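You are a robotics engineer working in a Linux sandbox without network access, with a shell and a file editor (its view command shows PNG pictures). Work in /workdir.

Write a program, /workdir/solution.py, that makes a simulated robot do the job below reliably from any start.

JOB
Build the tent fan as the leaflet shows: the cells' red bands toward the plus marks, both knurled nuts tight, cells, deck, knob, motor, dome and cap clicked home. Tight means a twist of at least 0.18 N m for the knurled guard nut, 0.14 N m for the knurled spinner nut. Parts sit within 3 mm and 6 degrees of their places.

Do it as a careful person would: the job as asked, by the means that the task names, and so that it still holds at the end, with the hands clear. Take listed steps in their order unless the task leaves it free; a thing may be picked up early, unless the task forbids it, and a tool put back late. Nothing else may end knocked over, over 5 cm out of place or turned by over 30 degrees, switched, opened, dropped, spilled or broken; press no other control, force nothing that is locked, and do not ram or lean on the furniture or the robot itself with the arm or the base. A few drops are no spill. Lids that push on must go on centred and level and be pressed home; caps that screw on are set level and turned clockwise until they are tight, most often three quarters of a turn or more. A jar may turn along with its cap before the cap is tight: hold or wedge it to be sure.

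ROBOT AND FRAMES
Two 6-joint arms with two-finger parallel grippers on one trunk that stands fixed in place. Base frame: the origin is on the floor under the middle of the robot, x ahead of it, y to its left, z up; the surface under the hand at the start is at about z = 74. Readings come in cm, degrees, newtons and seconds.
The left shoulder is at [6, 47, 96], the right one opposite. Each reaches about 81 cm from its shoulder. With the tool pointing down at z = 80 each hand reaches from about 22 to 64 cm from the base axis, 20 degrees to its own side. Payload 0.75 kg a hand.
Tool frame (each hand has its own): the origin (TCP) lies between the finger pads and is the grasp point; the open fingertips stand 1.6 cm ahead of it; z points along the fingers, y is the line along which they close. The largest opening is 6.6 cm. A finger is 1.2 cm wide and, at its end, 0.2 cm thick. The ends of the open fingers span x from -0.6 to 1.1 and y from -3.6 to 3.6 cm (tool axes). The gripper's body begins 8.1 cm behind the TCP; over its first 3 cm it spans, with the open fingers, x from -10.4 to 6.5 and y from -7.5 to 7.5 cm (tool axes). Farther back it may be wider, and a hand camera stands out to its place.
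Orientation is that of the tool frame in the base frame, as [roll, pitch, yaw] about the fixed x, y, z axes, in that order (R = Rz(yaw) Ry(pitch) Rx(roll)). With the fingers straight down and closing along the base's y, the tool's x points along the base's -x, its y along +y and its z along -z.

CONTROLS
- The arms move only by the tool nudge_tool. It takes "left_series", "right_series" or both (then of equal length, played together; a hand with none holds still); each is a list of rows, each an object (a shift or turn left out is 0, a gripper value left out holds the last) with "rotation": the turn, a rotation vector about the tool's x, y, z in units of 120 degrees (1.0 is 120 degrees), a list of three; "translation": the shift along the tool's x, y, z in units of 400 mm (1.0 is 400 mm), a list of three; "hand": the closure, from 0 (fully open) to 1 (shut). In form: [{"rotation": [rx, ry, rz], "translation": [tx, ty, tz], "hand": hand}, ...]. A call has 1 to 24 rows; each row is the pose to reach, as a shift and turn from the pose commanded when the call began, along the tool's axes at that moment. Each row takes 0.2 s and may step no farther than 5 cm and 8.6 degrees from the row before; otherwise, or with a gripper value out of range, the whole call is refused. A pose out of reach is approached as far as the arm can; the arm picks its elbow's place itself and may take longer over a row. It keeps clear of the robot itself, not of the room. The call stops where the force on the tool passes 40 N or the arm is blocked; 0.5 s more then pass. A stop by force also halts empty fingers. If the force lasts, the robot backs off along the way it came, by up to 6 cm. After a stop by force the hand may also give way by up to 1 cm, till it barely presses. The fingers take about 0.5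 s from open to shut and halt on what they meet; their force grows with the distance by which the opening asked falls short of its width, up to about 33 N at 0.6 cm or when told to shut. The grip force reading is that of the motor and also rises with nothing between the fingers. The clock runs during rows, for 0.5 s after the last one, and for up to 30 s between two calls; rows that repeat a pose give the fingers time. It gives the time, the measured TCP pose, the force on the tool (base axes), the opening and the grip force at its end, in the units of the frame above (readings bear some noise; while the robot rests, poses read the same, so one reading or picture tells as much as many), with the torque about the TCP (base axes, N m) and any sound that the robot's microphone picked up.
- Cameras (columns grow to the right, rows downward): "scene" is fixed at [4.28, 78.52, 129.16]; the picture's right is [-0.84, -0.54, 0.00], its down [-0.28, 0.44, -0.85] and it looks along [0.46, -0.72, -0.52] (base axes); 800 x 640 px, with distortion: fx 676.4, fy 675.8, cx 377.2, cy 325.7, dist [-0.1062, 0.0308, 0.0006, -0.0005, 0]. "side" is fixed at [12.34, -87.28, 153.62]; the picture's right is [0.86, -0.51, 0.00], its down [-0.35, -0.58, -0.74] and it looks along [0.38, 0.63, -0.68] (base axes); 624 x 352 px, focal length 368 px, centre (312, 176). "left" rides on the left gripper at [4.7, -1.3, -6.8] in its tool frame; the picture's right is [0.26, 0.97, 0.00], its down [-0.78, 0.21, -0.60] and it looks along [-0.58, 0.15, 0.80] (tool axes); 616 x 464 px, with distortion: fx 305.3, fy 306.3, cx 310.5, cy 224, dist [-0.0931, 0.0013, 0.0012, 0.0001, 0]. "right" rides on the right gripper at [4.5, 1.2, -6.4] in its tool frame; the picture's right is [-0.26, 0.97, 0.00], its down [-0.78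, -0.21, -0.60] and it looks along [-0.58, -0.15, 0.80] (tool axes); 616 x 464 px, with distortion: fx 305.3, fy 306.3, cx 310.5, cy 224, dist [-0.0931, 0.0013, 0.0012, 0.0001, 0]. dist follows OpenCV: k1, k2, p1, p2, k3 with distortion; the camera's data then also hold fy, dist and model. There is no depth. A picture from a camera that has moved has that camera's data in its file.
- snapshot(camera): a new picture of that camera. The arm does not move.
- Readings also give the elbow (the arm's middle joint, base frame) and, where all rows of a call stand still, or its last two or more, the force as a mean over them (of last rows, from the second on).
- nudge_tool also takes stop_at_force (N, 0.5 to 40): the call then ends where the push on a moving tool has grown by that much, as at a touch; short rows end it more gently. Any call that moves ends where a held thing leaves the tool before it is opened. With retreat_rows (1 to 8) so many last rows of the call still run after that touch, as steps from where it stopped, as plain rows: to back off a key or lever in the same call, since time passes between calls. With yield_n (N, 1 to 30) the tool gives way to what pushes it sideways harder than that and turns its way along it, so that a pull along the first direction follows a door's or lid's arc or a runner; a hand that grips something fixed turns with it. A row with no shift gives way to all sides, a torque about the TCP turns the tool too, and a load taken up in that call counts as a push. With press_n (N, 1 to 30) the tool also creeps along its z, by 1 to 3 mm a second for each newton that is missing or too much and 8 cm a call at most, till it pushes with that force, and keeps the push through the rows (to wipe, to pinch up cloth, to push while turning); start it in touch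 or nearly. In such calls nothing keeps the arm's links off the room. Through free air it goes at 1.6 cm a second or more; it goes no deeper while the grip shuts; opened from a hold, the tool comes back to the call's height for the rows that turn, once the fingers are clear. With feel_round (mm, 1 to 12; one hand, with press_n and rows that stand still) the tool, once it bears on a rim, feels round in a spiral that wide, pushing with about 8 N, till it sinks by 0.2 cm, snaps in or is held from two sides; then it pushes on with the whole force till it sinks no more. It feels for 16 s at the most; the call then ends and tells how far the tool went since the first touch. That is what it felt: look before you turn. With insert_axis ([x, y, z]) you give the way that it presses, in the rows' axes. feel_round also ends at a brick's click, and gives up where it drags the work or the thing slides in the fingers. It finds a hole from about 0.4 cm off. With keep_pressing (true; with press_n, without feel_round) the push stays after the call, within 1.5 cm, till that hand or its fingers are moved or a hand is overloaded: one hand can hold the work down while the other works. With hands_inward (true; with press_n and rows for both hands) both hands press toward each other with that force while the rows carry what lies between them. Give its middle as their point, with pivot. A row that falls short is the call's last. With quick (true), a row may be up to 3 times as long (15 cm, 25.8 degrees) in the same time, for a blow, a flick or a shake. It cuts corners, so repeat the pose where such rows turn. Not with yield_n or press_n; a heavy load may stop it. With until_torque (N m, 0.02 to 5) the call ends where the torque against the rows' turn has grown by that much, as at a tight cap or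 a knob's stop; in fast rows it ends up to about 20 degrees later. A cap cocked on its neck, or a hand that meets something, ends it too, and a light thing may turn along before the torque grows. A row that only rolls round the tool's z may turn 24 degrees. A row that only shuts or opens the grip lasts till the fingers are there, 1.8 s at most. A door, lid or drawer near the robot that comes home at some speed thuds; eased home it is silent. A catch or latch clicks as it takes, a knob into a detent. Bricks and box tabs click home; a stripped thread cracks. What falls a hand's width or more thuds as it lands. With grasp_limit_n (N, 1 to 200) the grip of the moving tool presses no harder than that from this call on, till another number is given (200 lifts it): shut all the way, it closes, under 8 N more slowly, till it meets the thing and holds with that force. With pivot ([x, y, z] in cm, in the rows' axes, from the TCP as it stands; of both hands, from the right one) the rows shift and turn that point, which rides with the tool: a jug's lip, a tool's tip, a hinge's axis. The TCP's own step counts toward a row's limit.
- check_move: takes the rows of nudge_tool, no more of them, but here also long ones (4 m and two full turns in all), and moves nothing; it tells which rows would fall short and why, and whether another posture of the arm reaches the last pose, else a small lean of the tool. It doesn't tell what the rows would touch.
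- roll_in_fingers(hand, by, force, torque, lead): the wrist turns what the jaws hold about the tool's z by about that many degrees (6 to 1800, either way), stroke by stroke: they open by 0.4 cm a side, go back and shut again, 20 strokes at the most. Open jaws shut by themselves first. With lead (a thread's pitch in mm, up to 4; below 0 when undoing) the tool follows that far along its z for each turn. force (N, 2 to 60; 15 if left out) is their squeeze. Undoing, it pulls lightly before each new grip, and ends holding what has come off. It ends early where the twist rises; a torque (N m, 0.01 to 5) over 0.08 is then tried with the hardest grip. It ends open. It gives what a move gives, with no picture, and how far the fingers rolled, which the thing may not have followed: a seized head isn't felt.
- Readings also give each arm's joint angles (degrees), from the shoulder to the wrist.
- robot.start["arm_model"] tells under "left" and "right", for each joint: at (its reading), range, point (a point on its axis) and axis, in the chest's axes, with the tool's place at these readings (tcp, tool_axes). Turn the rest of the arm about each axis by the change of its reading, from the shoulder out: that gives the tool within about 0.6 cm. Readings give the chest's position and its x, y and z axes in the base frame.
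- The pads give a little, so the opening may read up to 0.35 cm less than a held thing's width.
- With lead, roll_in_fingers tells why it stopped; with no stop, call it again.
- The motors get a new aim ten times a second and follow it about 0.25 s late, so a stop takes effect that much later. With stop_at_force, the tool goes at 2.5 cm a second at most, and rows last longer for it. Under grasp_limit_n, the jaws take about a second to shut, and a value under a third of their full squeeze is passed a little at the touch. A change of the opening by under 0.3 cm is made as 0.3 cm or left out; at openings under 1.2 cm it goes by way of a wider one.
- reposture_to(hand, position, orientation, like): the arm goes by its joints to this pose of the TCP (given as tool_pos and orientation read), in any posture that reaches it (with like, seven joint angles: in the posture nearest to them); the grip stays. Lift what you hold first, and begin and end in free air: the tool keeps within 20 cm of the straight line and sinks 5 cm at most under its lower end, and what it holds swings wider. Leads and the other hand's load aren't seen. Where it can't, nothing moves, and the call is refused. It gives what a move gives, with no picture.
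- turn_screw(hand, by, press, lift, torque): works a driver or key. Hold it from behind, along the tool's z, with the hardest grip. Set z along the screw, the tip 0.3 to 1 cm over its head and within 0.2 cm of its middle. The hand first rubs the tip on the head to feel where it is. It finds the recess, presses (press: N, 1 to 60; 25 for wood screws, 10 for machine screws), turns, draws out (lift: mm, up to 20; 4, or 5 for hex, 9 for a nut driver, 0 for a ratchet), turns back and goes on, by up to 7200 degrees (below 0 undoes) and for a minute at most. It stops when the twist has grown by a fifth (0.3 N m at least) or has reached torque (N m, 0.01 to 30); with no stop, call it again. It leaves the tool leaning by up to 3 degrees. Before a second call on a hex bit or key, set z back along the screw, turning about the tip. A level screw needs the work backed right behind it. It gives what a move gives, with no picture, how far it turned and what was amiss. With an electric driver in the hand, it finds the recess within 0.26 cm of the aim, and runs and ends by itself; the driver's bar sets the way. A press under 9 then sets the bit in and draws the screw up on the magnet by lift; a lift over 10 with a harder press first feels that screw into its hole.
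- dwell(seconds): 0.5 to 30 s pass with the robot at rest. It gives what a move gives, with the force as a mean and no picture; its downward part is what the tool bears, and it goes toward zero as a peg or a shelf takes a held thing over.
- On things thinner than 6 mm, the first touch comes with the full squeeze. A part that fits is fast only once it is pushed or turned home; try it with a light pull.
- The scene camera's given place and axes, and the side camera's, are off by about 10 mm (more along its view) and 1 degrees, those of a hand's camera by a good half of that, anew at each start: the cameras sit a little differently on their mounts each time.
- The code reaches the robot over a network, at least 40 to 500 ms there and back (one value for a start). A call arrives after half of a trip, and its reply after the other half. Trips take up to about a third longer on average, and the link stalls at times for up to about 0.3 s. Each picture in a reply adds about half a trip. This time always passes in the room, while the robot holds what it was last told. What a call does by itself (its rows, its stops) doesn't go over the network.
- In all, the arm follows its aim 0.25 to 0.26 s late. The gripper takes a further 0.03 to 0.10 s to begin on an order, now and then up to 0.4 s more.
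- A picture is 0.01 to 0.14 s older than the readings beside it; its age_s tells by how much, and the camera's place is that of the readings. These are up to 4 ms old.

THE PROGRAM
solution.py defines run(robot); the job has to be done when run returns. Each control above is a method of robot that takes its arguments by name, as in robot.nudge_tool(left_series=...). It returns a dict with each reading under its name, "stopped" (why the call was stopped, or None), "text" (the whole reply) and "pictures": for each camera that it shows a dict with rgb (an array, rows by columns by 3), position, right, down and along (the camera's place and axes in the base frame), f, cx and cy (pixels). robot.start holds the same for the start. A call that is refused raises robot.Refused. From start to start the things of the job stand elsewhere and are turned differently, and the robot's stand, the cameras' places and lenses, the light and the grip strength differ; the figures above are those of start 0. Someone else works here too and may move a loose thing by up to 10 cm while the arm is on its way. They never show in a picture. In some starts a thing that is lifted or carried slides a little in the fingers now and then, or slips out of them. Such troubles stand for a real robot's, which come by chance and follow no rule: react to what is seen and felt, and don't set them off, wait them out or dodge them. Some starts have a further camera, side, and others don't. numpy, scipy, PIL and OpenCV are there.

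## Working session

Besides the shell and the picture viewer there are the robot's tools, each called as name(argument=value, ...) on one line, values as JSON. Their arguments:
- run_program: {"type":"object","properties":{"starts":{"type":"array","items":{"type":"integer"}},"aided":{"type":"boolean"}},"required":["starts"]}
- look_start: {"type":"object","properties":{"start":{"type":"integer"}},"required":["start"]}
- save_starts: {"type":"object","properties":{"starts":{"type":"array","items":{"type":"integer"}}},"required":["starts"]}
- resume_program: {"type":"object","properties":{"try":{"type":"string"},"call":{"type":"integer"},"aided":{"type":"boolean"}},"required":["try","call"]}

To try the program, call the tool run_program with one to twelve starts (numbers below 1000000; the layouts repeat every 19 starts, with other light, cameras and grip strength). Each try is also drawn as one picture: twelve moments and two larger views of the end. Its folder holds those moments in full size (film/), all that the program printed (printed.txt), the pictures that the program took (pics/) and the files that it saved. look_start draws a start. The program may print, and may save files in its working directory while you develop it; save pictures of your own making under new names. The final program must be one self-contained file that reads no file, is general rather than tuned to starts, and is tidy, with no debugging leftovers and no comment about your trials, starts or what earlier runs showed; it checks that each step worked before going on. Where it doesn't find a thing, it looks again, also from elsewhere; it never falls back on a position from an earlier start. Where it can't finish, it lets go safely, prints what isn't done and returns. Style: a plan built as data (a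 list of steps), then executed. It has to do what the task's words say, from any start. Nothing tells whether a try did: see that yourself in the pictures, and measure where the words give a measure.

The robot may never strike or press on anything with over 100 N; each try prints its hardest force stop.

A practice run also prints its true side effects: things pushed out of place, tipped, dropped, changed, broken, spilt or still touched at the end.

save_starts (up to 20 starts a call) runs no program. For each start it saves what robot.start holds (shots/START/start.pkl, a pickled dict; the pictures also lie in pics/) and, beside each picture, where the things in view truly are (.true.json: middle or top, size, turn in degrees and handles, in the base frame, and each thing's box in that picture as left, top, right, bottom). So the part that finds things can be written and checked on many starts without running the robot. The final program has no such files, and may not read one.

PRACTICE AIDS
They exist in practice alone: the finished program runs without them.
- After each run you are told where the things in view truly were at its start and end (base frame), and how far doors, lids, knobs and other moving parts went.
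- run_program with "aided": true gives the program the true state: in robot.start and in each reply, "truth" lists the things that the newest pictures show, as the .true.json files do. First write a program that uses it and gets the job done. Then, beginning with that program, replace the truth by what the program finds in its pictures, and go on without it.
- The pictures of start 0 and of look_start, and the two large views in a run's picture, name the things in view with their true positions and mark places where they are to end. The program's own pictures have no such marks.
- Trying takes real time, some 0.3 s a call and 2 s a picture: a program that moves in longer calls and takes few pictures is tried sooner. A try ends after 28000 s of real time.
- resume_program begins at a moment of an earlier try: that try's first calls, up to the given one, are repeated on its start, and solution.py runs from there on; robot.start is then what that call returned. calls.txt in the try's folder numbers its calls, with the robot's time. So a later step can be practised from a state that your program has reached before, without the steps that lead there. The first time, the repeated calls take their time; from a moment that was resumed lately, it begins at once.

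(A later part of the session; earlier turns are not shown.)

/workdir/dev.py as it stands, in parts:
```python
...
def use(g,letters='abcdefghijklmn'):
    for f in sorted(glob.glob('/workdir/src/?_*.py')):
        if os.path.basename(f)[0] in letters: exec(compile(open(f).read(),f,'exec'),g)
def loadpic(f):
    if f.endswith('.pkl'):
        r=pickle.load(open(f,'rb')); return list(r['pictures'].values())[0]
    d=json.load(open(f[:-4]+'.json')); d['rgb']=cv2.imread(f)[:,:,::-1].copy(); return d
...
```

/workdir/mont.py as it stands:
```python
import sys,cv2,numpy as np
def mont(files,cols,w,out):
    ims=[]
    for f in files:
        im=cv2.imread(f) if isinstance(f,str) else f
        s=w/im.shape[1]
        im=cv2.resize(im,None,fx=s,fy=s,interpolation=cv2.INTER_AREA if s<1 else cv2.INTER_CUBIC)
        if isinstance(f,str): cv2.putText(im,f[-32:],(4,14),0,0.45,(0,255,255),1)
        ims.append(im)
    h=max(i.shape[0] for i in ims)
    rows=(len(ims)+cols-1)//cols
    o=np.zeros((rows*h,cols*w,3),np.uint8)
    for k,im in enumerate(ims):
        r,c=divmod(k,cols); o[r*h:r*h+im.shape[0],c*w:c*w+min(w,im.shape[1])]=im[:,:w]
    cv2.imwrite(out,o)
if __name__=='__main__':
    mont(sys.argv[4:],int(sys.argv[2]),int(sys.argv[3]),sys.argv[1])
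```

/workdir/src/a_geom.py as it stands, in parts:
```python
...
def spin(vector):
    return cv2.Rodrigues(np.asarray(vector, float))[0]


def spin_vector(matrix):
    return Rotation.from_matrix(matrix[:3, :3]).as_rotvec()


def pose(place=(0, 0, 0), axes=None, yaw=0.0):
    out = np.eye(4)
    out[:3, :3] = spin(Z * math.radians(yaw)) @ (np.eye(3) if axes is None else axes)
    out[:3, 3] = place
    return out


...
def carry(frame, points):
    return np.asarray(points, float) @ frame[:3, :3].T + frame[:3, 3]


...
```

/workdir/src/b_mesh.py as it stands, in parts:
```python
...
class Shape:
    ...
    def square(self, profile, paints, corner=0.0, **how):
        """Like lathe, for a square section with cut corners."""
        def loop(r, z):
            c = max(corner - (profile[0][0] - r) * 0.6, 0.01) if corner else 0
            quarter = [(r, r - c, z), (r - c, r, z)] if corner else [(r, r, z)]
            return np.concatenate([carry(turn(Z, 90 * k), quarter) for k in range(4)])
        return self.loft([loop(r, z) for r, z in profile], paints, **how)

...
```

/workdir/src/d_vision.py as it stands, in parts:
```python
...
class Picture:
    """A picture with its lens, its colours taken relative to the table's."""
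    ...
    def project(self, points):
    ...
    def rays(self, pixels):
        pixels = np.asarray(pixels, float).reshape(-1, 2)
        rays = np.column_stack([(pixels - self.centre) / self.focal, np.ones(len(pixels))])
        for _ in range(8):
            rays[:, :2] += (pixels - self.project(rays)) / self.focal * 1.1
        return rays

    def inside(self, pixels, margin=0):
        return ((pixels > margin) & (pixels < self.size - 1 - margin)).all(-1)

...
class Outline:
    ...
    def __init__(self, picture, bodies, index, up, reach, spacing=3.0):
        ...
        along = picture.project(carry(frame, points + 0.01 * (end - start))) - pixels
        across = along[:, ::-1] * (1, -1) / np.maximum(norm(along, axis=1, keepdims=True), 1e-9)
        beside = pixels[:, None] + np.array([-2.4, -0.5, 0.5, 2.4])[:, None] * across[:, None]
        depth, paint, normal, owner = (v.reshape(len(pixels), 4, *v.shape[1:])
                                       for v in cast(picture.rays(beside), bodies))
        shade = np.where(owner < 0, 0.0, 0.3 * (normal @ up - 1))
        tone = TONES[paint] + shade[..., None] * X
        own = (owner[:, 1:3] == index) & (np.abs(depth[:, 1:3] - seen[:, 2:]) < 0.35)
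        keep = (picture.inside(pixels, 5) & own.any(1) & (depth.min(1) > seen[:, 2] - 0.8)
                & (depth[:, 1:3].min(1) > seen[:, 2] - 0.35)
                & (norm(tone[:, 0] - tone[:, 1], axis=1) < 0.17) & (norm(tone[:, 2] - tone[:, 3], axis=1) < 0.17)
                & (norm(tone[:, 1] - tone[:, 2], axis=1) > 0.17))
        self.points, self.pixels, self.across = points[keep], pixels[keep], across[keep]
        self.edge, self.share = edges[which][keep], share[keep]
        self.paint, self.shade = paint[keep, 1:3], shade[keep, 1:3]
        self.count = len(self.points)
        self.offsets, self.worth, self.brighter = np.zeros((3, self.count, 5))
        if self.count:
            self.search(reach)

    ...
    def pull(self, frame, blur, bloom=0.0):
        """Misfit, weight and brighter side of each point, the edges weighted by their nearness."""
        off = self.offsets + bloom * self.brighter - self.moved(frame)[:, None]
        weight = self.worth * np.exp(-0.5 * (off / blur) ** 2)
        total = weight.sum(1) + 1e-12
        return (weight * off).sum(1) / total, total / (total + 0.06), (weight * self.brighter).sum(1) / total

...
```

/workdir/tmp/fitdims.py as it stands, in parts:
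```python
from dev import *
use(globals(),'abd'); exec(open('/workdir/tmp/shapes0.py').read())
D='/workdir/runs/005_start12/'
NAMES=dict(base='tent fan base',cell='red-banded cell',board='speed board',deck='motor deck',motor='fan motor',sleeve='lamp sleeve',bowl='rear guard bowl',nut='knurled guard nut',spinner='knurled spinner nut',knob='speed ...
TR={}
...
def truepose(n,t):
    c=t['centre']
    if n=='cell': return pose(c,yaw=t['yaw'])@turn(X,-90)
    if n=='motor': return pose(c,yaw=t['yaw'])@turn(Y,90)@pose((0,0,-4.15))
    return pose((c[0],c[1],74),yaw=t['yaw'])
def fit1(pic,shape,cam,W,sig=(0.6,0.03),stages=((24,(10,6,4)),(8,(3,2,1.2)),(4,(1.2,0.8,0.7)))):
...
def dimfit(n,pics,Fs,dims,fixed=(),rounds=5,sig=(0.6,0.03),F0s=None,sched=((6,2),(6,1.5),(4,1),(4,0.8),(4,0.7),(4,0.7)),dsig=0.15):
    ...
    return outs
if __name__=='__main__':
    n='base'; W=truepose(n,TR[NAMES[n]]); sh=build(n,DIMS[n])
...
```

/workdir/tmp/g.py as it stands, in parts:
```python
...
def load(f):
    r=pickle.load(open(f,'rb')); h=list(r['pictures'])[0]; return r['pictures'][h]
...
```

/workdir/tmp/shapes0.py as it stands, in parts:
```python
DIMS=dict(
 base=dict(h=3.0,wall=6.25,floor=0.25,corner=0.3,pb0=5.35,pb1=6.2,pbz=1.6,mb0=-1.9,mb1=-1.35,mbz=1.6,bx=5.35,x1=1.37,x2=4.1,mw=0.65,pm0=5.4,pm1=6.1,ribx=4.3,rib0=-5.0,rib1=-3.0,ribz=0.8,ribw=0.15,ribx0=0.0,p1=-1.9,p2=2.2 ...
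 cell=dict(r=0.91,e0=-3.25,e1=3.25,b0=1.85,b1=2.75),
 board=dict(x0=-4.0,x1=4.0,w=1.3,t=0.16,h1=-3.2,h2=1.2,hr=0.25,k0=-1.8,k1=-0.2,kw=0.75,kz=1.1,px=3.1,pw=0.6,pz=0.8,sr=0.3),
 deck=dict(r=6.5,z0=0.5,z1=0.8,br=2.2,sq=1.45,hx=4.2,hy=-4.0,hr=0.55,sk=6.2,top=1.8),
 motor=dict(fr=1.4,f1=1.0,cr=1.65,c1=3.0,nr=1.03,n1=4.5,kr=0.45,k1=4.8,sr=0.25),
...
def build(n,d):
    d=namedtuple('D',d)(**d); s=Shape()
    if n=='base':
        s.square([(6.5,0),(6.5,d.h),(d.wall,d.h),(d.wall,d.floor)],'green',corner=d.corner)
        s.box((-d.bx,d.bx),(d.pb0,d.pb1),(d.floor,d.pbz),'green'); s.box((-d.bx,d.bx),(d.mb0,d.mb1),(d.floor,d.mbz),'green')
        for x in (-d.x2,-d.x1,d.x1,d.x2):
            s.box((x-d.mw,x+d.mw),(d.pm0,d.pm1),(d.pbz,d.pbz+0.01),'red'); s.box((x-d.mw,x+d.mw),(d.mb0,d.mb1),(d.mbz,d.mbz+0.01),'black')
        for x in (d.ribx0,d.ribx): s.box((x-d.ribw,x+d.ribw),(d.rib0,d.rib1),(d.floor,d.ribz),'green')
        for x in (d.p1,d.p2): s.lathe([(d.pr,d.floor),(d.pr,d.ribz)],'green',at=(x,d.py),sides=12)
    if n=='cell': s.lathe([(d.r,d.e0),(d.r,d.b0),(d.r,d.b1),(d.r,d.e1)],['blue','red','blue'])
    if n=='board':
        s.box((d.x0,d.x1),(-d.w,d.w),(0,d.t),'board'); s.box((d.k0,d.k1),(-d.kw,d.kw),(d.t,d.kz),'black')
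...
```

run_program(starts=[12], aided=true)

```text
start 12: the program ran to its end; ended at 235 s after 299 calls; force stops 0; side effects: none; picture: runs/006_start12/film.png
truly, at the start (base frame, cm): tent fan base middle [41.9, -2.1, 75.5], turned -8.0 degrees; speed board middle [27.6, 18.7, 75.6], turned 25.0 degrees; lamp sleeve middle [31.7, 44.8, 75.4], turned -116.0 degrees; rear guard bowl middle [63.4, 43.5, 75.9], turned 95.0 degrees; propeller middle [44.6, -26.0, 75.2], turned 155.0 degrees; red-banded cell middle [27.5, 32.3, 74.9], turned -159.0 degrees; red-banded cell middle [30.6, 9.3, 74.9], turned -69.0 degrees; red-banded cell middle [41.1, 24.6, 74.9], turned -31.0 degrees; red-banded cell middle [38.9, 10.3, 74.9], turned 61.0 degrees; motor deck middle [55.8, 14.0, 74.9], turned 1.0 degrees; speed knob middle [52.3, 2.4, 74.7], turned 171.0 degrees; fan motor middle [53.6, 27.2, 75.6], turned -31.0 degrees; knurled guard nut middle [56.5, -6.5, 74.6], turned 51.0 degrees; knurled spinner nut middle [32.5, -28.1, 74.8], turned -92.0 degrees; domed guard middle [45.6, -47.0, 76.1], turned 147.0 degrees; hub cap middle [60.3, -18.8, 74.7], turned -172.0 degrees
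truly, at the end (base frame, cm): tent fan base middle [41.9, -2.1, 75.5], turned -8.0 degrees; speed board middle [27.6, 18.7, 75.6], turned 25.0 degrees; lamp sleeve middle [31.7, 44.8, 75.4], turned -116.0 degrees; rear guard bowl middle [63.4, 43.5, 75.9], turned 95.0 degrees; propeller middle [44.6, -26.0, 75.2], turned 155.0 degrees; red-banded cell middle [27.5, 32.3, 74.9], turned -159.0 degrees; red-banded cell middle [30.6, 9.3, 74.9], turned -69.0 degrees; red-banded cell middle [41.1, 24.6, 74.9], turned -31.0 degrees; red-banded cell middle [38.9, 10.3, 74.9], turned 61.0 degrees; motor deck middle [55.8, 14.0, 74.9], turned 1.0 degrees; speed knob middle [52.3, 2.4, 74.7], turned 171.0 degrees; fan motor middle [53.6, 27.2, 75.6], turned -31.0 degrees; knurled guard nut middle [56.5, -6.5, 74.6], turned 51.0 degrees; knurled spinner nut middle [32.5, -28.1, 74.8], turned -92.0 degrees; domed guard middle [45.6, -47.0, 76.1], turned 147.0 degrees; hub cap middle [60.3, -18.8, 74.7], turned -172.0 degrees
7 -0.18] rot=[-0.7  0.2 -0.1] F=[2.3, -0.6, -0.3] T=[0.01, -0.11, 0.01] w=2.61 g=0.1 q=[20.5, -15.1, 0.0, 128.1, 0.8, 67.0, 20.0] stop=None
hand 0.8 t=10.2 left p=[29.89 37.86 94.82] err=[-0.11 -0.14 -0.18] rot=[-0.6  0.1  0. ] F=[2.8, 0.1, -2.0] T=[0.03, -0.07, 0.0] w=1.29 g=0.0 q=[20.5, -15.1, 0.0, 128.1, 0.6, 67.0, 20.2] stop=None
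hand 0.9 t=11.9 left p=[29.88 37.85 94.82] err=[-0.12 -0.15 -0.18] rot=[-0.6  0.2  0. ] F=[1.5, -0.6, -1.7] T=[0.02, -0.08, -0.03] w=0.6 g=0.0 q=[20.5, -15.1, 0.0, 128.1, 0.7, 67.0, 20.2] stop=None
hand 1.0 t=14.0 left p=[29.87 37.83 94.82] err=[-0.13 -0.17 -0.18] rot=[-0.7  0.2  0. ] F=[1.4, -1.5, -1.0] T=[0.02, -0.12, -0.02] w=0.0 g=25.9 q=[20.5, -15.1, 0.0, 128.1, 0.8, 67.0, 20.2] stop=None
hand 0 t=20.3 right p=[ 22.   -39.77  90.03] err=[0.   0.23 0.03] rot=[ 0.8  0.4 -0.2] F=[2.8, 1.9, 0.1] T=[-0.1, 0.16, 0.01] w=6.6 g=0.1 q=[23.3, -26.6, 0.0, 147.7, 1.0, 59.0, 22.9] stop=None
hand 0.2 t=22.0 right p=[ 21.99 -39.76  90.03] err=[-0.01  0.24  0.03] rot=[ 0.8  0.3 -0.2] F=[1.3, 0.0, 0.3] T=[0.01, 0.09, 0.0] w=5.31 g=0.0 q=[23.3, -26.6, 0.0, 147.7, 1.0, 59.0, 23.0] stop=None
hand 0.4 t=23.7 right p=[ 21.99 -39.76  90.03] err=[-0.01  0.24  0.03] rot=[ 0.8  0.3 -0.2] F=[3.6, 2.0, 0.6] T=[0.07, 0.07, -0.01] w=3.99 g=0.1 q=[23.3, -26.6, 0.0, 147.7, 1.0, 59.0, 23.0] stop=None
hand 0.6 t=25.5 right p=[ 21.99 -39.76  90.03] err=[-0.01  0.24  0.03] rot=[ 0.8  0.3 -0.2] F=[4.1, 1.2, -0.2] T=[0.05, 0.06, -0.02] w=2.61 g=0.2 q=[23.3, -26.6, 0.0, 147.7, 1.0, 59.0, 23.0] stop=None
hand 0.8 t=27.4 right p=[ 21.99 -39.76  90.03] err=[-0.01  0.24  0.03] rot=[ 0.8  0.3 -0.2] F=[3.6, 1.6, -0.1] T=[0.02, 0.04, -0.03] w=1.29 g=0.1 q=[23.3, -26.6, 0.0, 147.7, 1.0, 59.0, 23.0] stop=None
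hand 0.9 t=29.1 right p=[ 21.99 -39.76  90.03] err=[-0.01  0.24  0.03] rot=[ 0.8  0.3 -0.2] F=[3.9, 1.8, 0.1] T=[0.04, 0.06, -0.01] w=0.6 g=0.1 q=[23.3, -26.6, 0.0, 147.7, 1.0, 59.0, 23.0] stop=None
hand 1.0 t=30.9 right p=[ 21.99 -39.76  90.03] err=[-0.01  0.24  0.03] rot=[ 0.8  0.3 -0.2] F=[4.0, 1.3, -0.6] T=[0.06, 0.04, -0.03] w=0.0 g=26.0 q=[23.3, -26.6, 0.0, 147.7, 1.0, 59.0, 23.0] stop=None
199.3 [-0.03  0.23 -0.33  0.29 -0.13 -0.42] [-0.3, 0.0, -1.1]
201.9 [-0.03  0.23 -0.33  0.29 -0.13 -0.42] [-0.3, -1.2, -0.8]
204.5 [-0.03  0.23 -0.33  0.29 -0.13 -0.42] [-1.2, -0.4, 0.5]
207.1 [-0.03  0.23 -0.33  0.29 -0.13 -0.42] [0.1, -0.7, -0.5]
209.7 [-0.03  0.23 -0.33  0.29 -0.13 -0.42] [-1.4, -0.5, -0.6]
212.2 [-0.03  0.23 -0.33  0.29 -0.13 -0.42] [-0.1, -0.5, 0.2]
```

```bash
cd /workdir; cat > tmp/st.py <<'E'
from dev import *
L=pickle.load(open('runs/006_start12/log.pkl','rb'))
print([l[3] for l in L if l[0]=='fing'])
S=[l for l in L if l[0]=='step']; q0=S[31][2]; print(q0)
for j in range(6):
    T=[l for l in S if l[1]==j]
    print('joint',j); print(' cmd ',' '.join(f'{l[2][j]-q0[j]:5.2f}' for l in T)); print(' act ',' '.join(f'{l[3][j]-q0[j]:5.2f}' for l in T)); print(' others', np.ptp(np.array([l[3] for l in T]),axis=0))
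print([ (l[3]-l[2]) for l in L if l[0]=='roll'][:3])
mont([(255*(cv2.imread(f'runs/006_start12/fing_{h}_{k}.png')/255)**0.5).astype(np.uint8) for h in('left','right') for k in (0,3,6)],3,616,'tmp/m.png')
E
./py tmp/st.py
```

```text
[6.6, 5.31, 3.99, 2.61, 1.29, 0.6, 0.0, 6.6, 5.31, 3.99, 2.61, 1.29, 0.6, 0.0]
[52.5  45.36 61.82  0.   72.82  7.5 ]
joint 0
 cmd   0.30  0.60  0.90  1.20  1.50  1.80  2.10  2.40  2.10  1.80  1.50  1.20  0.90  0.60  0.30  0.00 -0.30 -0.60 -0.90 -1.20 -1.50 -1.80 -2.10 -2.40 -2.10 -1.80 -1.50 -1.20 -0.90 -0.60 -0.30  0.00
 act   0.05  0.32  0.62  0.94  1.28  1.55  1.86  2.12  2.14  1.78  1.48  1.20  0.91  0.57  0.26  0.03 -0.27 -0.57 -0.84 -0.96 -1.46 -1.78 -1.99 -2.34 -2.35 -2.01 -1.71 -1.46 -1.09 -0.59 -0.35 -0.21
 others [4.49 0.16 0.29 0.21 0.21 0.65]
joint 1
 cmd   0.30  0.60  0.90  1.20  1.50  1.80  2.10  2.40  2.10  1.80  1.50  1.20  0.90  0.60  0.30  0.00 -0.30 -0.60 -0.90 -1.20 -1.50 -1.80 -2.10 -2.40 -2.10 -1.80 -1.50 -1.20 -0.90 -0.60 -0.30  0.00
 act   0.05  0.07  0.72  0.86  1.26  1.60  1.95  2.01  2.22  2.17  2.23  2.27  2.11  2.11  2.05  1.52  1.56  1.21  0.71  0.47 -0.07 -0.10 -0.32 -0.64 -0.66 -0.59 -0.59 -0.62 -0.59 -0.56 -0.43 -0.24
 others [0.15 2.93 0.82 0.16 0.64 0.25]
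joint 2
 cmd   0.30  0.60  0.90  1.20  1.50  1.80  2.10  2.40  2.10  1.80  1.50  1.20  0.90  0.60  0.30  0.00 -0.30 -0.60 -0.90 -1.20 -1.50 -1.80 -2.10 -2.40 -2.10 -1.80 -1.50 -1.20 -0.90 -0.60 -0.30  0.00
 act  -0.40 -0.20 -0.04  0.75  0.80  1.33  1.33  1.83  1.83  1.13  1.10  0.98  0.80  0.22 -0.36 -0.50 -0.94 -1.12 -1.29 -1.61 -2.02 -2.67 -2.77 -3.07 -3.05 -2.80 -2.36 -1.66 -1.41 -1.03 -0.68 -0.68
 others [0.11 0.42 4.9  0.25 0.83 0.27]
joint 3
 cmd   0.50  1.00  1.50  2.00  2.50  3.00  3.50  4.00  3.50  3.00  2.50  2.00  1.50  1.00  0.50  0.00 -0.50 -1.00 -1.50 -2.00 -2.50 -3.00 -3.50 -4.00 -3.50 -3.00 -2.50 -2.00 -1.50 -1.00 -0.50  0.00
 act   0.31  0.93  1.39  2.02  2.56  3.09  3.61  3.71  3.71  3.59  2.76  2.45  2.04  1.26  0.96  0.66 -0.08 -0.73 -1.04 -1.36 -2.10 -2.09 -3.12 -3.26 -3.36 -3.27 -2.53 -1.96 -1.33 -0.82 -0.28 -0.18
 others [0.1  0.13 0.48 7.07 0.58 0.41]
joint 4
 cmd   0.50  1.00  1.50  2.00  2.50  3.00  3.50  4.00  3.50  3.00  2.50  2.00  1.50  1.00  0.50  0.00 -0.50 -1.00 -1.50 -2.00 -2.50 -3.00 -3.50 -4.00 -3.50 -3.00 -2.50 -2.00 -1.50 -1.00 -0.50  0.00
 act   0.59  1.07  1.79  1.76  2.53  3.24  3.86  3.93  3.93  3.79  2.94  2.72  2.38  1.18  1.13  0.26  0.15 -0.43 -0.88 -1.40 -2.00 -2.81 -2.77 -3.27 -3.32 -2.73 -2.65 -1.99 -1.80 -1.19 -0.28 -0.24
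 others [0.07 0.12 0.75 0.23 7.25 0.39]
joint 5
 cmd   0.50  1.00  1.50  2.00  2.50  3.00  3.50  4.00  3.50  3.00  2.50  2.00  1.50  1.00  0.50  0.00 -0.50 -1.00 -1.50 -2.00 -2.50 -3.00 -3.50 -4.00 -3.50 -3.00 -2.50 -2.00 -1.50 -1.00 -0.50  0.00
 act   0.11  0.62  1.05  1.46  1.97  2.47  2.87  3.78  3.39  2.99  2.54  2.23  1.54  1.14  0.64  0.26 -0.32 -0.91 -1.48 -1.98 -2.48 -2.89 -3.34 -3.93 -3.63 -3.43 -3.13 -2.22 -2.12 -1.42 -1.23 -0.42
 others [0.04 0.1  0.16 0.24 0.2  7.71]
[array([-0.04,  0.3 , -0.46,  0.17,  0.32,  0.41]), array([-0.04,  0.28, -0.32,  0.27,  0.2 , -0.42]), array([-0.04,  0.26, -0.23,  0.14,  0.15, -0.29])]
```

View /workdir/tmp/m.png

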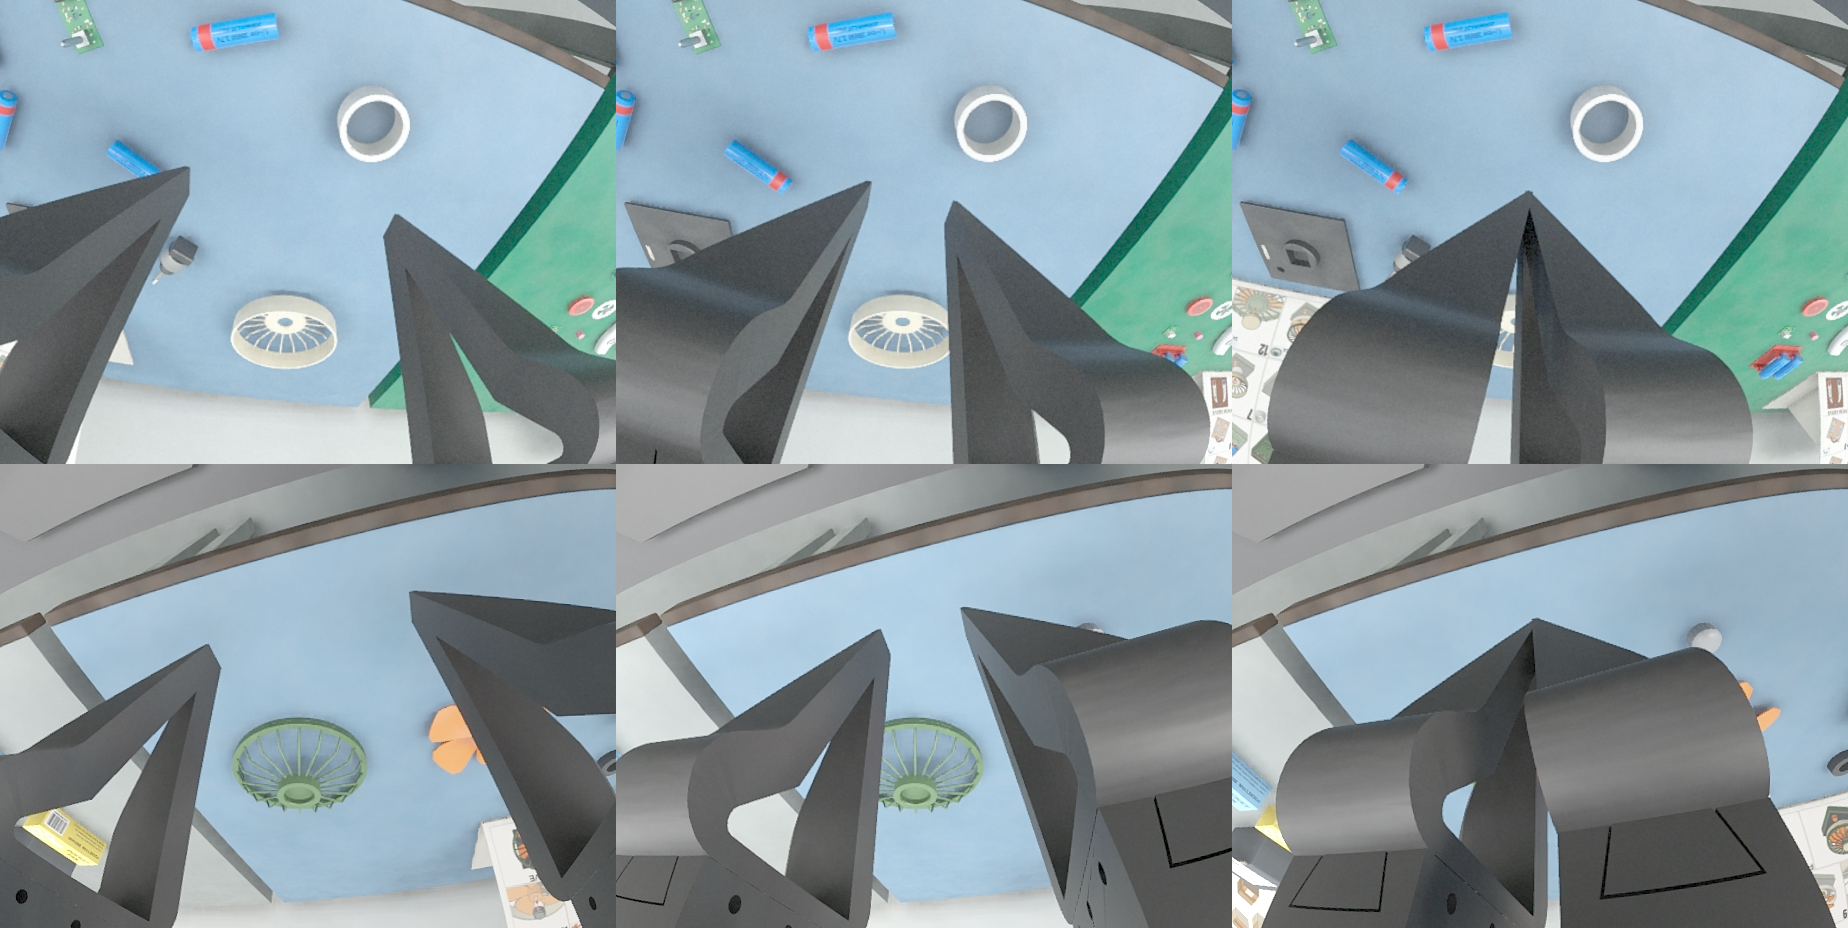

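```bash
cd /workdir; cat > tmp/z.py <<'E'
from dev import *
def zoom(f,x0,y0,x1,y1,s,g=0.5,step=20):
    im=(255*(cv2.imread(f)[y0:y1,x0:x1]/255)**g).astype(np.uint8); im=cv2.resize(im,None,fx=s,fy=s,interpolation=cv2.INTER_CUBIC)
    for x in range(-(-x0//step)*step,x1,step):
        X=int((x-x0+0.5)*s); cv2.line(im,(X,0),(X,8),(0,0,255)); cv2.putText(im,str(x),(X-12,20),0,0.4,(0,0,255))
    for y in range(-(-y0//step)*step,y1,step):
        Y=int((y-y0+0.5)*s); cv2.line(im,(0,Y),(8,Y),(0,0,255)); cv2.putText(im,str(y),(10,Y+4),0,0.4,(0,0,255))
    return im
if __name__=='__main__':
    cv2.imwrite('tmp/m.png',np.vstack([zoom(f'runs/006_start12/fing_right_{k}.png',0,100,616,464,2.5) for k in (0,2)]))
E
./py tmp/z.py
```

```text
(no output)
```

View /workdir/tmp/m.png

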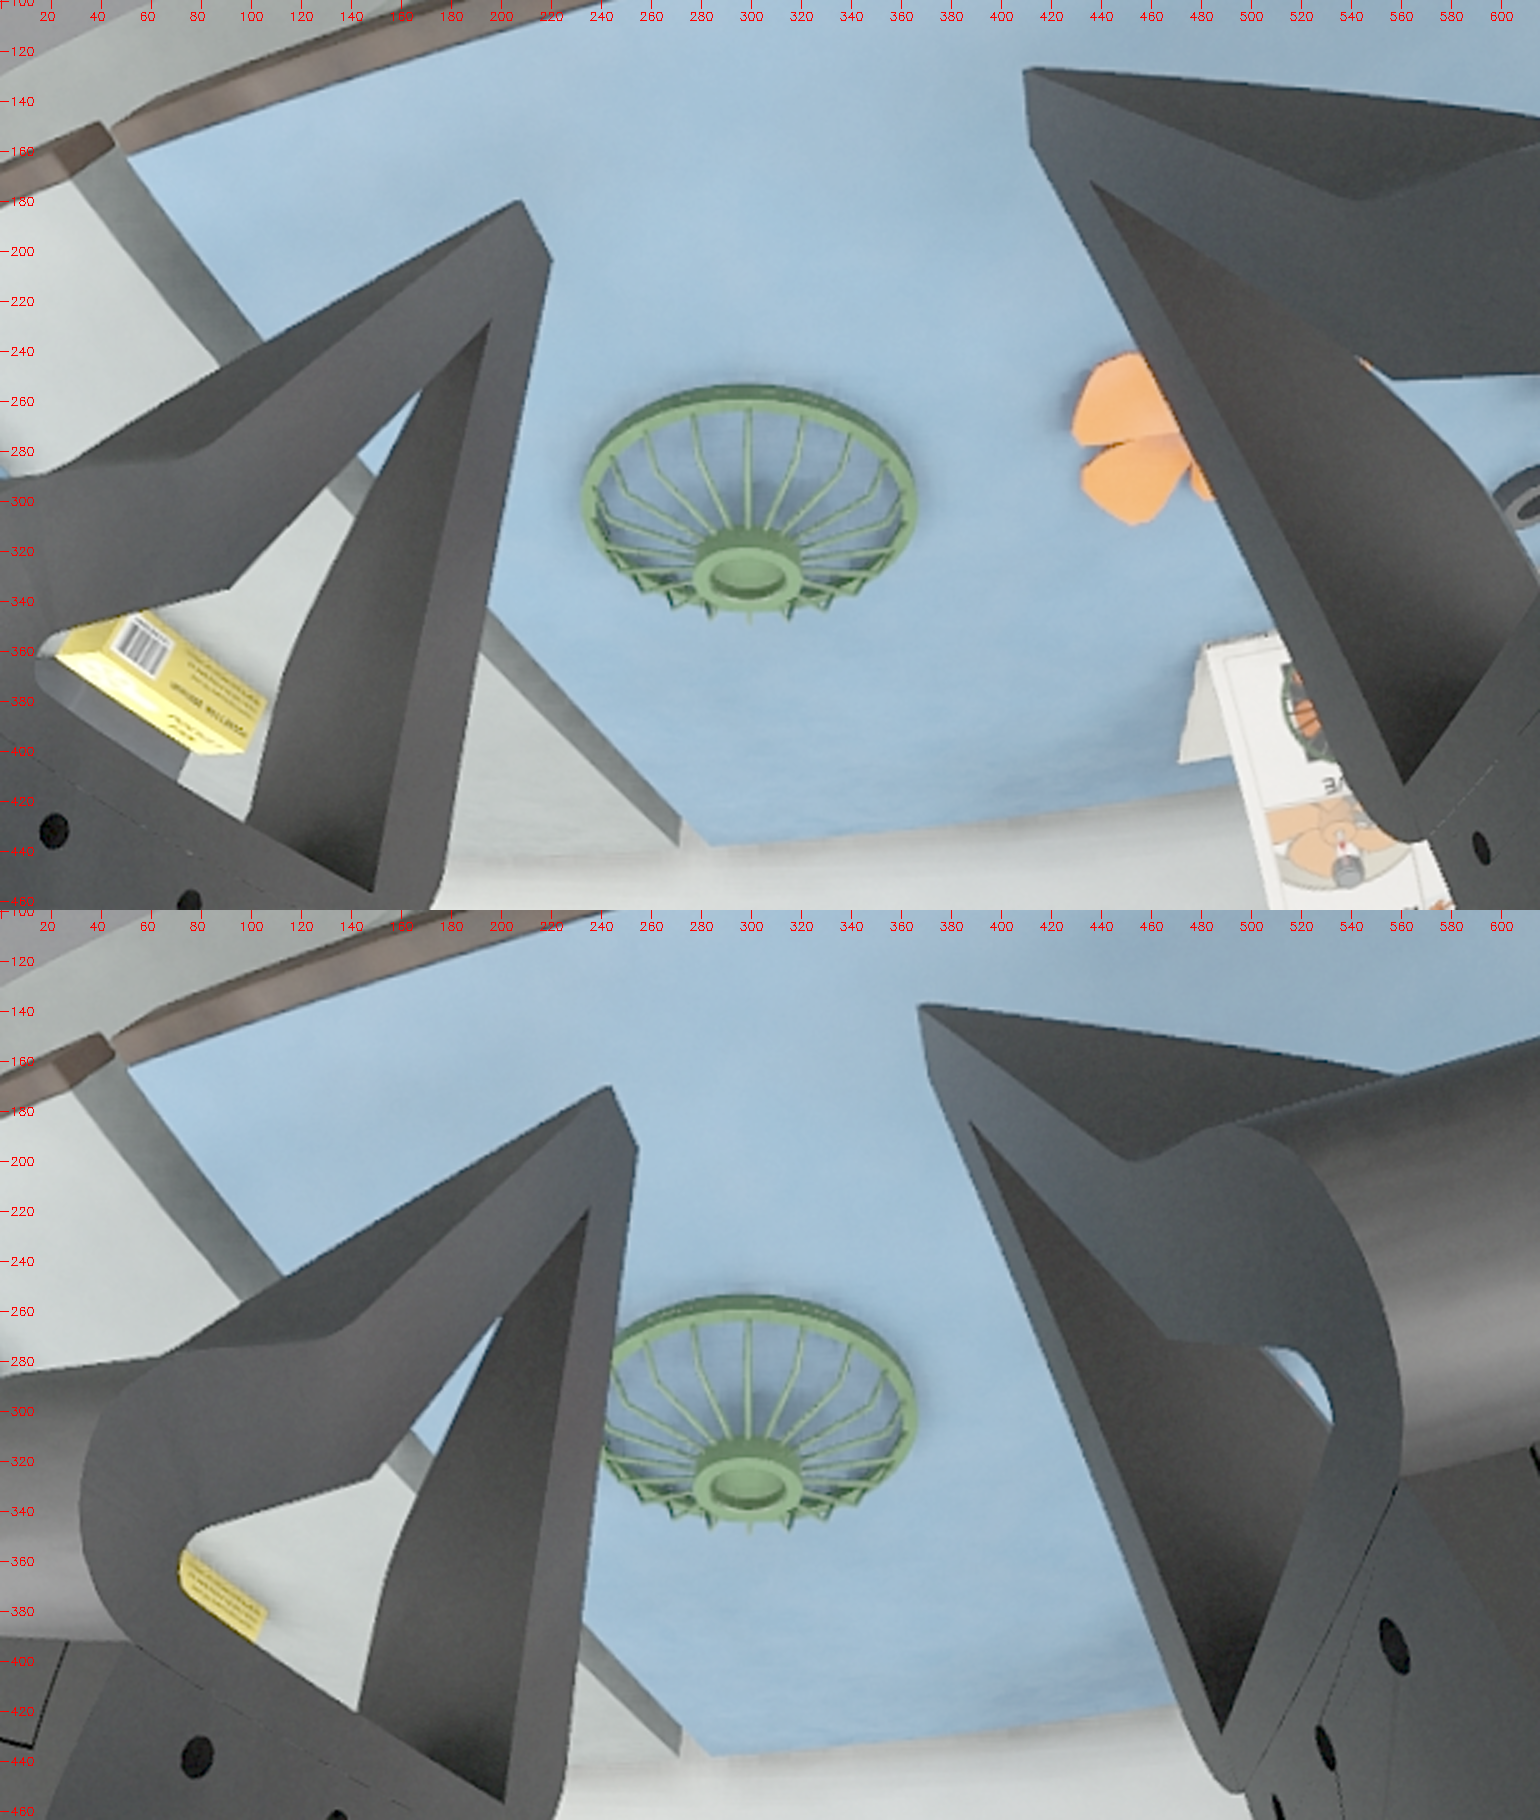

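```bash
cd /workdir; cat > tmp/fing.py <<'E'
from dev import *
use(globals(),'abd')
from scipy.optimize import least_squares
pic=Picture(loadpic('runs/006_start12/fing_right_0.pkl'))
O={6.6:dict(A=((208.4,180.4),(409.6,127.6)),B=((220.8,204),(412,158.8)),C=((196.4,227.6),(436.4,172)),D=((149.6,456.4),(562,414)),E=((91.6,335.6),(557.2,252)),F=((75,282.4),(545,180)),G=((20,289.6),None),H=((177,452),(549,421)),K=((21.6,432.4),(592.8,439.2))),
3.99:dict(A=((244.4,170.4),(367.2,138)),B=((255.2,195.2),(371.2,166.8)),C=((235.6,219.2),(387.6,184.4)),D=((202,457.2),(488.4,429.6)),E=((149.2,326.8),(467.2,272)),F=((134,270),(452.8,200.4)),G=((64,278.4),(561,166)),H=((226.4,448),(482,439)),K=((78.8,438.4),(530,435.2)))}
u,_,v=np.linalg.svd(np.array([[-0.26,0.97,0],[-0.78,-0.21,-0.6],[-0.58,-0.15,0.8]]).T); M0=pose((4.75,1.25,-6.8),u@v)
N='ABCDEFGHK'
def res(x):
    M=pose(M0[:3,3]+[0,x[0],0],spin([x[1],0,x[2]])@M0[:3,:3]); r=[]
    for w,d in O.items():
        for i,n in enumerate(N):
            for s,px in zip((-1,1),d[n]):
                if px is None: continue
                p=x[3+3*i:6+3*i]*[1,s,1]+[0,s*w/2,0]
                r+=list(pic.project(carry(inv(M),[p]))[0]-(np.array(px)-0.5))
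    return np.array(r)
s=least_squares(res,np.zeros(3+27),loss='soft_l1'); print(s.x[:3],np.abs(s.fun).mean(),np.abs(s.fun).max())
for i,n in enumerate(N): print(n,s.x[3+3*i:6+3*i])
P=s.x[3:].reshape(-1,3); print(np.linalg.lstsq(np.c_[P[:6,[0,2]],np.ones(6)],P[:6,1],rcond=None))
M=pose(M0[:3,3]+[0,s.x[0],0],spin([s.x[1],0,s.x[2]])@M0[:3,:3])
co=np.linalg.lstsq(np.c_[P[:6,[0,2]],np.ones(6)],P[:6,1],rcond=None)[0]
for sg,pts in ((-1,[(110,460),(90,530),(80,600),(90,680),(135,735),(562,900)]),(1,[(1200,222),(1250,215),(1300,240),(1350,310),(1390,410),(1402,500),(1395,580),(1235,882)])):
    for q in pts:
        d=M[:3,:3]@pic.rays([np.array(q)/2.5+[0,100]-0.5])[0]; o=M[:3,3]; n=np.array([-co[0],sg,-co[1]]); t=(co[2]+3.99/2-n@o)/(n@d); print(sg,q,o+t*d)
E
./py tmp/fing.py
```

```text
[0.24 0.02 0.02] 2.9459247459879845 61.75479313822848
A [ 1.09 -0.02  1.96]
B [ 0.2  -0.08  1.81]
C [0.43 0.18 0.26]
D [-1.65  0.81 -5.01]
E [ 1.15  0.72 -3.76]
F [ 2.05  0.7  -3.22]
G [ 2.24  2.17 -3.26]
H [-2.72  0.89 -4.73]
K [ 1.47  0.49 -5.98]
(array([ 0.04, -0.13,  0.19]), array([0.]), np.int32(3), array([7.62, 3.36, 1.78]))
-1 (110, 460) [ 2.97 -2.87 -4.33]
-1 (90, 530) [ 2.8  -2.91 -4.66]
-1 (80, 600) [ 2.6  -2.95 -4.96]
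-1 (90, 680) [ 2.29 -2.97 -5.24]
-1 (135, 735) [ 1.9  -2.97 -5.34]
-1 (562, 900) [-2.57 -2.74 -4.88]
1 (1200, 222) [ 2.6   2.8  -3.85]
1 (1250, 215) [ 2.83  2.85 -4.19]
1 (1300, 240) [ 2.89  2.89 -4.49]
1 (1350, 310) [ 2.78  2.93 -4.78]
1 (1390, 410) [ 2.55  2.96 -5.06]
1 (1402, 500) [ 2.27  2.97 -5.22]
1 (1395, 580) [ 1.92  2.97 -5.32]
1 (1235, 882) [-1.9   2.83 -5.32]
```

```bash
cd /workdir; python3 - <<'E'
import re
s=open('src/d_vision.py').read()
old=s[s.index("        keep = (picture.inside(pixels, 5)"):s.index("        self.points, self.pixels, self.across = points[keep]")]
new='''        change = norm(np.diff(tone, axis=1), axis=2)
        clean = np.where(paint[:, 1] != paint[:, 2], (paint[:, 0] == paint[:, 1]) & (paint[:, 2] == paint[:, 3]),
                         (change[:, 0] < 0.12) & (change[:, 1] > 0.17) & (change[:, 2] < 0.12))
        keep = (picture.inside(pixels, 5) & own.any(1) & clean & (depth.min(1) > seen[:, 2] - 0.8)
                & (depth[:, 1:3].min(1) > seen[:, 2] - 0.35))
'''
s=s.replace(old,new); open('src/d_vision.py','w').write(s)
s=open('tmp/shapes0.py').read()
s=s.replace("base=dict(h=3.0,wall=6.25,floor=0.25,corner=0.3,pb0=5.35,pb1=6.2,pbz=1.6,mb0=-1.9,mb1=-1.35,mbz=1.6,bx=5.35,x1=1.37,x2=4.1,mw=0.65,pm0=5.4,pm1=6.1,ribx=4.3,rib0=-5.0,rib1=-3.0,ribz=0.8,ribw=0.15,ribx0=0.0,p1=-1.9,p2=2.2,py=-4.0,pr=0.35)",
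"base=dict(R=6.5,h=3.0,h0=2.9,rt=6.42,b0=0.1,rb=6.42,wall=6.22,floor=0.5,corner=0.3,pb0=5.33,pb1=6.13,pbz=1.8,mb0=-2.08,mb1=-1.5,mbz=1.8,bx=5.56,x1=1.4,x2=4.2,mw=0.65,pm0=5.35,pm1=6.1,ribx=4.6,rib0=-5.3,rib1=-3.25,ribz=1.0,ribw=0.12,ribx0=0.0,p1=-2.0,p2=2.4,py=-4.3,pr=0.33)")
s=s.replace("s.square([(6.5,0),(6.5,d.h),(d.wall,d.h),(d.wall,d.floor)],'green',corner=d.corner)","s.square([(d.rb,0),(d.R,d.b0),(d.R,d.h0),(d.rt,d.h),(d.wall,d.h),(d.wall,d.floor)],'green',corner=d.corner)")
open('tmp/shapes0.py','w').write(s)
E
cat > tmp/err.py <<'E'
from fitdims import *
n='base'; W=truepose(n,TR[NAMES[n]]); sh=build(n,DIMS[n])
files=sorted(glob.glob(D+'tent_fan*.pkl'))+sorted(glob.glob('runs/006_start12/st_*.pkl')); pics=[Picture(loadpic(f)) for f in files]
Fs=[fit1(p,sh,p.told,W)[0] for p in pics]
sub=list(range(21))+list(range(69,78))
F2=[Fs[i] for i in sub]
outs=dimfit(n,[pics[i] for i in sub],F2,DIMS[n],fixed=('h','R','b0','h0'),sig=(2,0.1))
sh=build(n,DIMS[n]); out=[]
for f,p in zip(files,pics):
    F,o=fit1(p,sh,p.told,W,sig=(1.5,0.06)); r,w,_=o.pull(F,0.7)
    out.append((f,p.told,F,w.sum()))
pickle.dump(out,open('tmp/basefits.pkl','wb'))
for f,T,F,w in out[21:]:
    cam=W@inv(F); print(f[-10:],cam[:3,3]-T[:3,3],np.degrees(spin_vector(cam@inv(T))),int(w))
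E
./py tmp/err.py
```

```text
base rt=6.486(0.002) rb=6.445(0.129) wall=6.261(0.002) floor=0.503(0.006) corner=0.259(0.077) pb0=5.359(0.003) pb1=6.169(0.005) pbz=1.850(0.005) mb0=-2.096(0.002) mb1=-1.563(0.002) mbz=1.841(0.005) bx=5.572(0.006) x1=1.406(0.003) x2=4.218(0.003) mw=0.651(0.002) pm0=5.377(0.003) pm1=6.106(0.004) ribx=4.639(0.007) rib0=-5.439(0.019) rib1=-3.253(0.012) ribz=1.052(0.012) ribw=0.093(0.006) ribx0=-0.008(0.006) p1=-2.020(0.010) p2=2.431(0.012) py=-4.337(0.008) pr=0.299(0.006) bloom -0.19
  inl [0.74 0.77 0.7  0.64 0.69 0.64 0.76 0.76 0.78 0.62 0.75 0.69 0.73 0.75 0.76 0.77 0.72 0.77 0.72 0.69 0.75 0.82 0.77 0.79 0.76 0.76 0.74 0.72 0.69 0.75] rms [0.47 0.49 0.49 0.56 0.59 0.62 0.38 0.36 0.51 0.61 0.54 0.57 0.47 0.36 0.38 0.37 0.5  0.44 0.46 0.54 0.42 0.44 0.43 0.47 0.4  0.45 0.48 0.4  0.46 0.48]
st_000.pkl [-0.1   0.27  0.59] [ 0.13 -1.26  0.7 ] 442
st_001.pkl [-0.15  0.27  0.56] [ 0.21 -1.34  0.68] 429
st_002.pkl [-0.14  0.26  0.59] [ 0.12 -1.27  0.69] 436
st_003.pkl [-0.13  0.25  0.58] [ 0.17 -1.28  0.64] 405
st_004.pkl [-0.15  0.29  0.6 ] [-0.03 -1.34  0.65] 453
st_005.pkl [0.06 0.17 0.57] [ 0.41 -0.84  0.63] 444
st_006.pkl [-0.01  0.18  0.57] [ 0.4  -1.02  0.65] 469
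st_007.pkl [-0.16  0.35  0.63] [-0.04 -1.33  0.6 ] 458
st_008.pkl [-0.15  0.31  0.55] [ 0.12 -1.38  0.7 ] 430
st_009.pkl [-0.07  0.23  0.5 ] [ 0.53 -1.31  0.78] 409
st_010.pkl [-0.15  0.26  0.46] [ 0.37 -1.49  0.63] 397
st_011.pkl [-0.11  0.27  0.51] [ 0.21 -1.4   0.63] 408
st_012.pkl [-0.13  0.3   0.59] [ 0.03 -1.25  0.63] 427
st_013.pkl [-0.16  0.3   0.62] [-0.04 -1.32  0.59] 459
st_014.pkl [-0.14  0.29  0.59] [ 0.07 -1.31  0.65] 431
st_015.pkl [-0.1   0.29  0.61] [ 0.11 -1.23  0.66] 414
st_016.pkl [-0.08  0.3   0.58] [ 0.15 -1.2   0.68] 414
st_017.pkl [-0.08  0.29  0.58] [ 0.06 -1.17  0.72] 389
st_018.pkl [-0.07  0.28  0.59] [ 0.12 -1.18  0.73] 403
st_019.pkl [-0.09  0.23  0.55] [ 0.23 -1.28  0.7 ] 412
st_020.pkl [-0.2   0.31  0.6 ] [-0.01 -1.5   0.64] 456
st_021.pkl [-0.19  0.29  0.63] [ 0.03 -1.39  0.61] 461
st_022.pkl [-0.18  0.29  0.6 ] [ 0.02 -1.34  0.62] 453
st_023.pkl [-0.12  0.26  0.59] [ 0.24 -1.23  0.69] 409
st_024.pkl [-0.15  0.26  0.52] [ 0.19 -1.41  0.61] 420
st_025.pkl [-0.15  0.21  0.55] [ 0.2  -1.38  0.68] 440
st_026.pkl [-0.15  0.28  0.57] [ 0.1  -1.31  0.6 ] 438
st_027.pkl [-0.1   0.27  0.59] [ 0.16 -1.26  0.66] 406
st_028.pkl [-0.16  0.35  0.63] [-0.04 -1.34  0.62] 453
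st_029.pkl [-0.06  0.23  0.57] [ 0.4 -1.1  0.7] 452
st_030.pkl [-0.2   0.37  0.61] [-0.03 -1.37  0.67] 453
st_031.pkl [-0.14  0.33  0.58] [ 0.02 -1.36  0.62] 429
st_032.pkl [-0.08  0.28  0.58] [ 0.13 -1.2   0.69] 413
st_033.pkl [-0.04  0.28  0.58] [ 0.15 -1.15  0.7 ] 381
st_034.pkl [-0.06  0.24  0.56] [ 0.22 -1.2   0.66] 414
st_035.pkl [-0.14  0.26  0.58] [ 0.2  -1.3   0.64] 410
st_036.pkl [-0.21  0.32  0.61] [-0.04 -1.41  0.61] 445
st_037.pkl [-0.22  0.31  0.59] [ 0.01 -1.44  0.61] 434
st_038.pkl [-0.18  0.31  0.59] [-0.01 -1.37  0.64] 442
st_039.pkl [-0.18  0.31  0.59] [ 0.03 -1.36  0.67] 435
st_040.pkl [-0.1   0.29  0.58] [ 0.17 -1.26  0.67] 399
st_041.pkl [-0.11  0.23  0.54] [ 0.24 -1.29  0.67] 388
st_042.pkl [-0.14  0.23  0.53] [ 0.27 -1.34  0.67] 398
st_043.pkl [-0.09  0.26  0.58] [ 0.21 -1.22  0.7 ] 407
st_044.pkl [-0.17  0.36  0.62] [-0.07 -1.36  0.58] 456
st_045.pkl [-0.19  0.35  0.6 ] [-0.01 -1.46  0.63] 463
st_046.pkl [-0.19  0.35  0.58] [-0.06 -1.41  0.61] 460
st_047.pkl [-0.11  0.27  0.6 ] [ 0.15 -1.27  0.66] 411
st_048.pkl [-0.42  0.39  0.81] [-0.24 -1.35  0.61] 316
st_049.pkl [-0.43  0.4   0.8 ] [ 0.08 -1.43  0.65] 340
st_050.pkl [-0.35  0.35  0.69] [ 0.47 -1.48  0.55] 442
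st_051.pkl [-0.23  0.35  0.61] [ 0.33 -1.49  0.57] 431
st_052.pkl [-0.17  0.34  0.61] [-0.01 -1.43  0.59] 485
st_053.pkl [-0.12  0.27  0.61] [-0.16 -1.15  0.64] 436
st_054.pkl [-0.18  0.16  0.62] [-0.03 -1.11  0.56] 374
st_055.pkl [-0.12  0.19  0.69] [-0.1  -0.7   0.47] 306
st_056.pkl [-0.31  0.23  0.67] [-0.13 -0.89  0.66] 299
```

```bash
cd /workdir; cat > tmp/v.py <<'E'
from fitdims import *
n='base'; W=truepose(n,TR[NAMES[n]]); sh=build(n,DIMS[n]); I=[]
for f in ['runs/006_start12/st_005.pkl','runs/006_start12/st_004.pkl']:
    p=Picture(loadpic(f)); F,o=fit1(p,sh,p.told,W,sig=(1.5,0.06)); r,w,_=o.pull(F,0.7)
    s=3; im=cv2.resize((255*(p.rgb[:,:,::-1]/255)**0.75).astype(np.uint8),None,fx=s,fy=s,interpolation=cv2.INTER_CUBIC)
    px=p.project(carry(F,o.points))
    for q,a,rr,ww in zip(px,o.across,r,w):
        if ww>0.3: cv2.line(im,tuple(((q+0.5)*s*16).astype(int)),tuple(((q+0.5+a*rr*8)*s*16).astype(int)),(0,255,255),1,cv2.LINE_AA,4)
    I.append(im[:900,450:1400])
cv2.imwrite('tmp/m.png',np.hstack(I))
E
./py tmp/v.py
```

```text
(no output)
```

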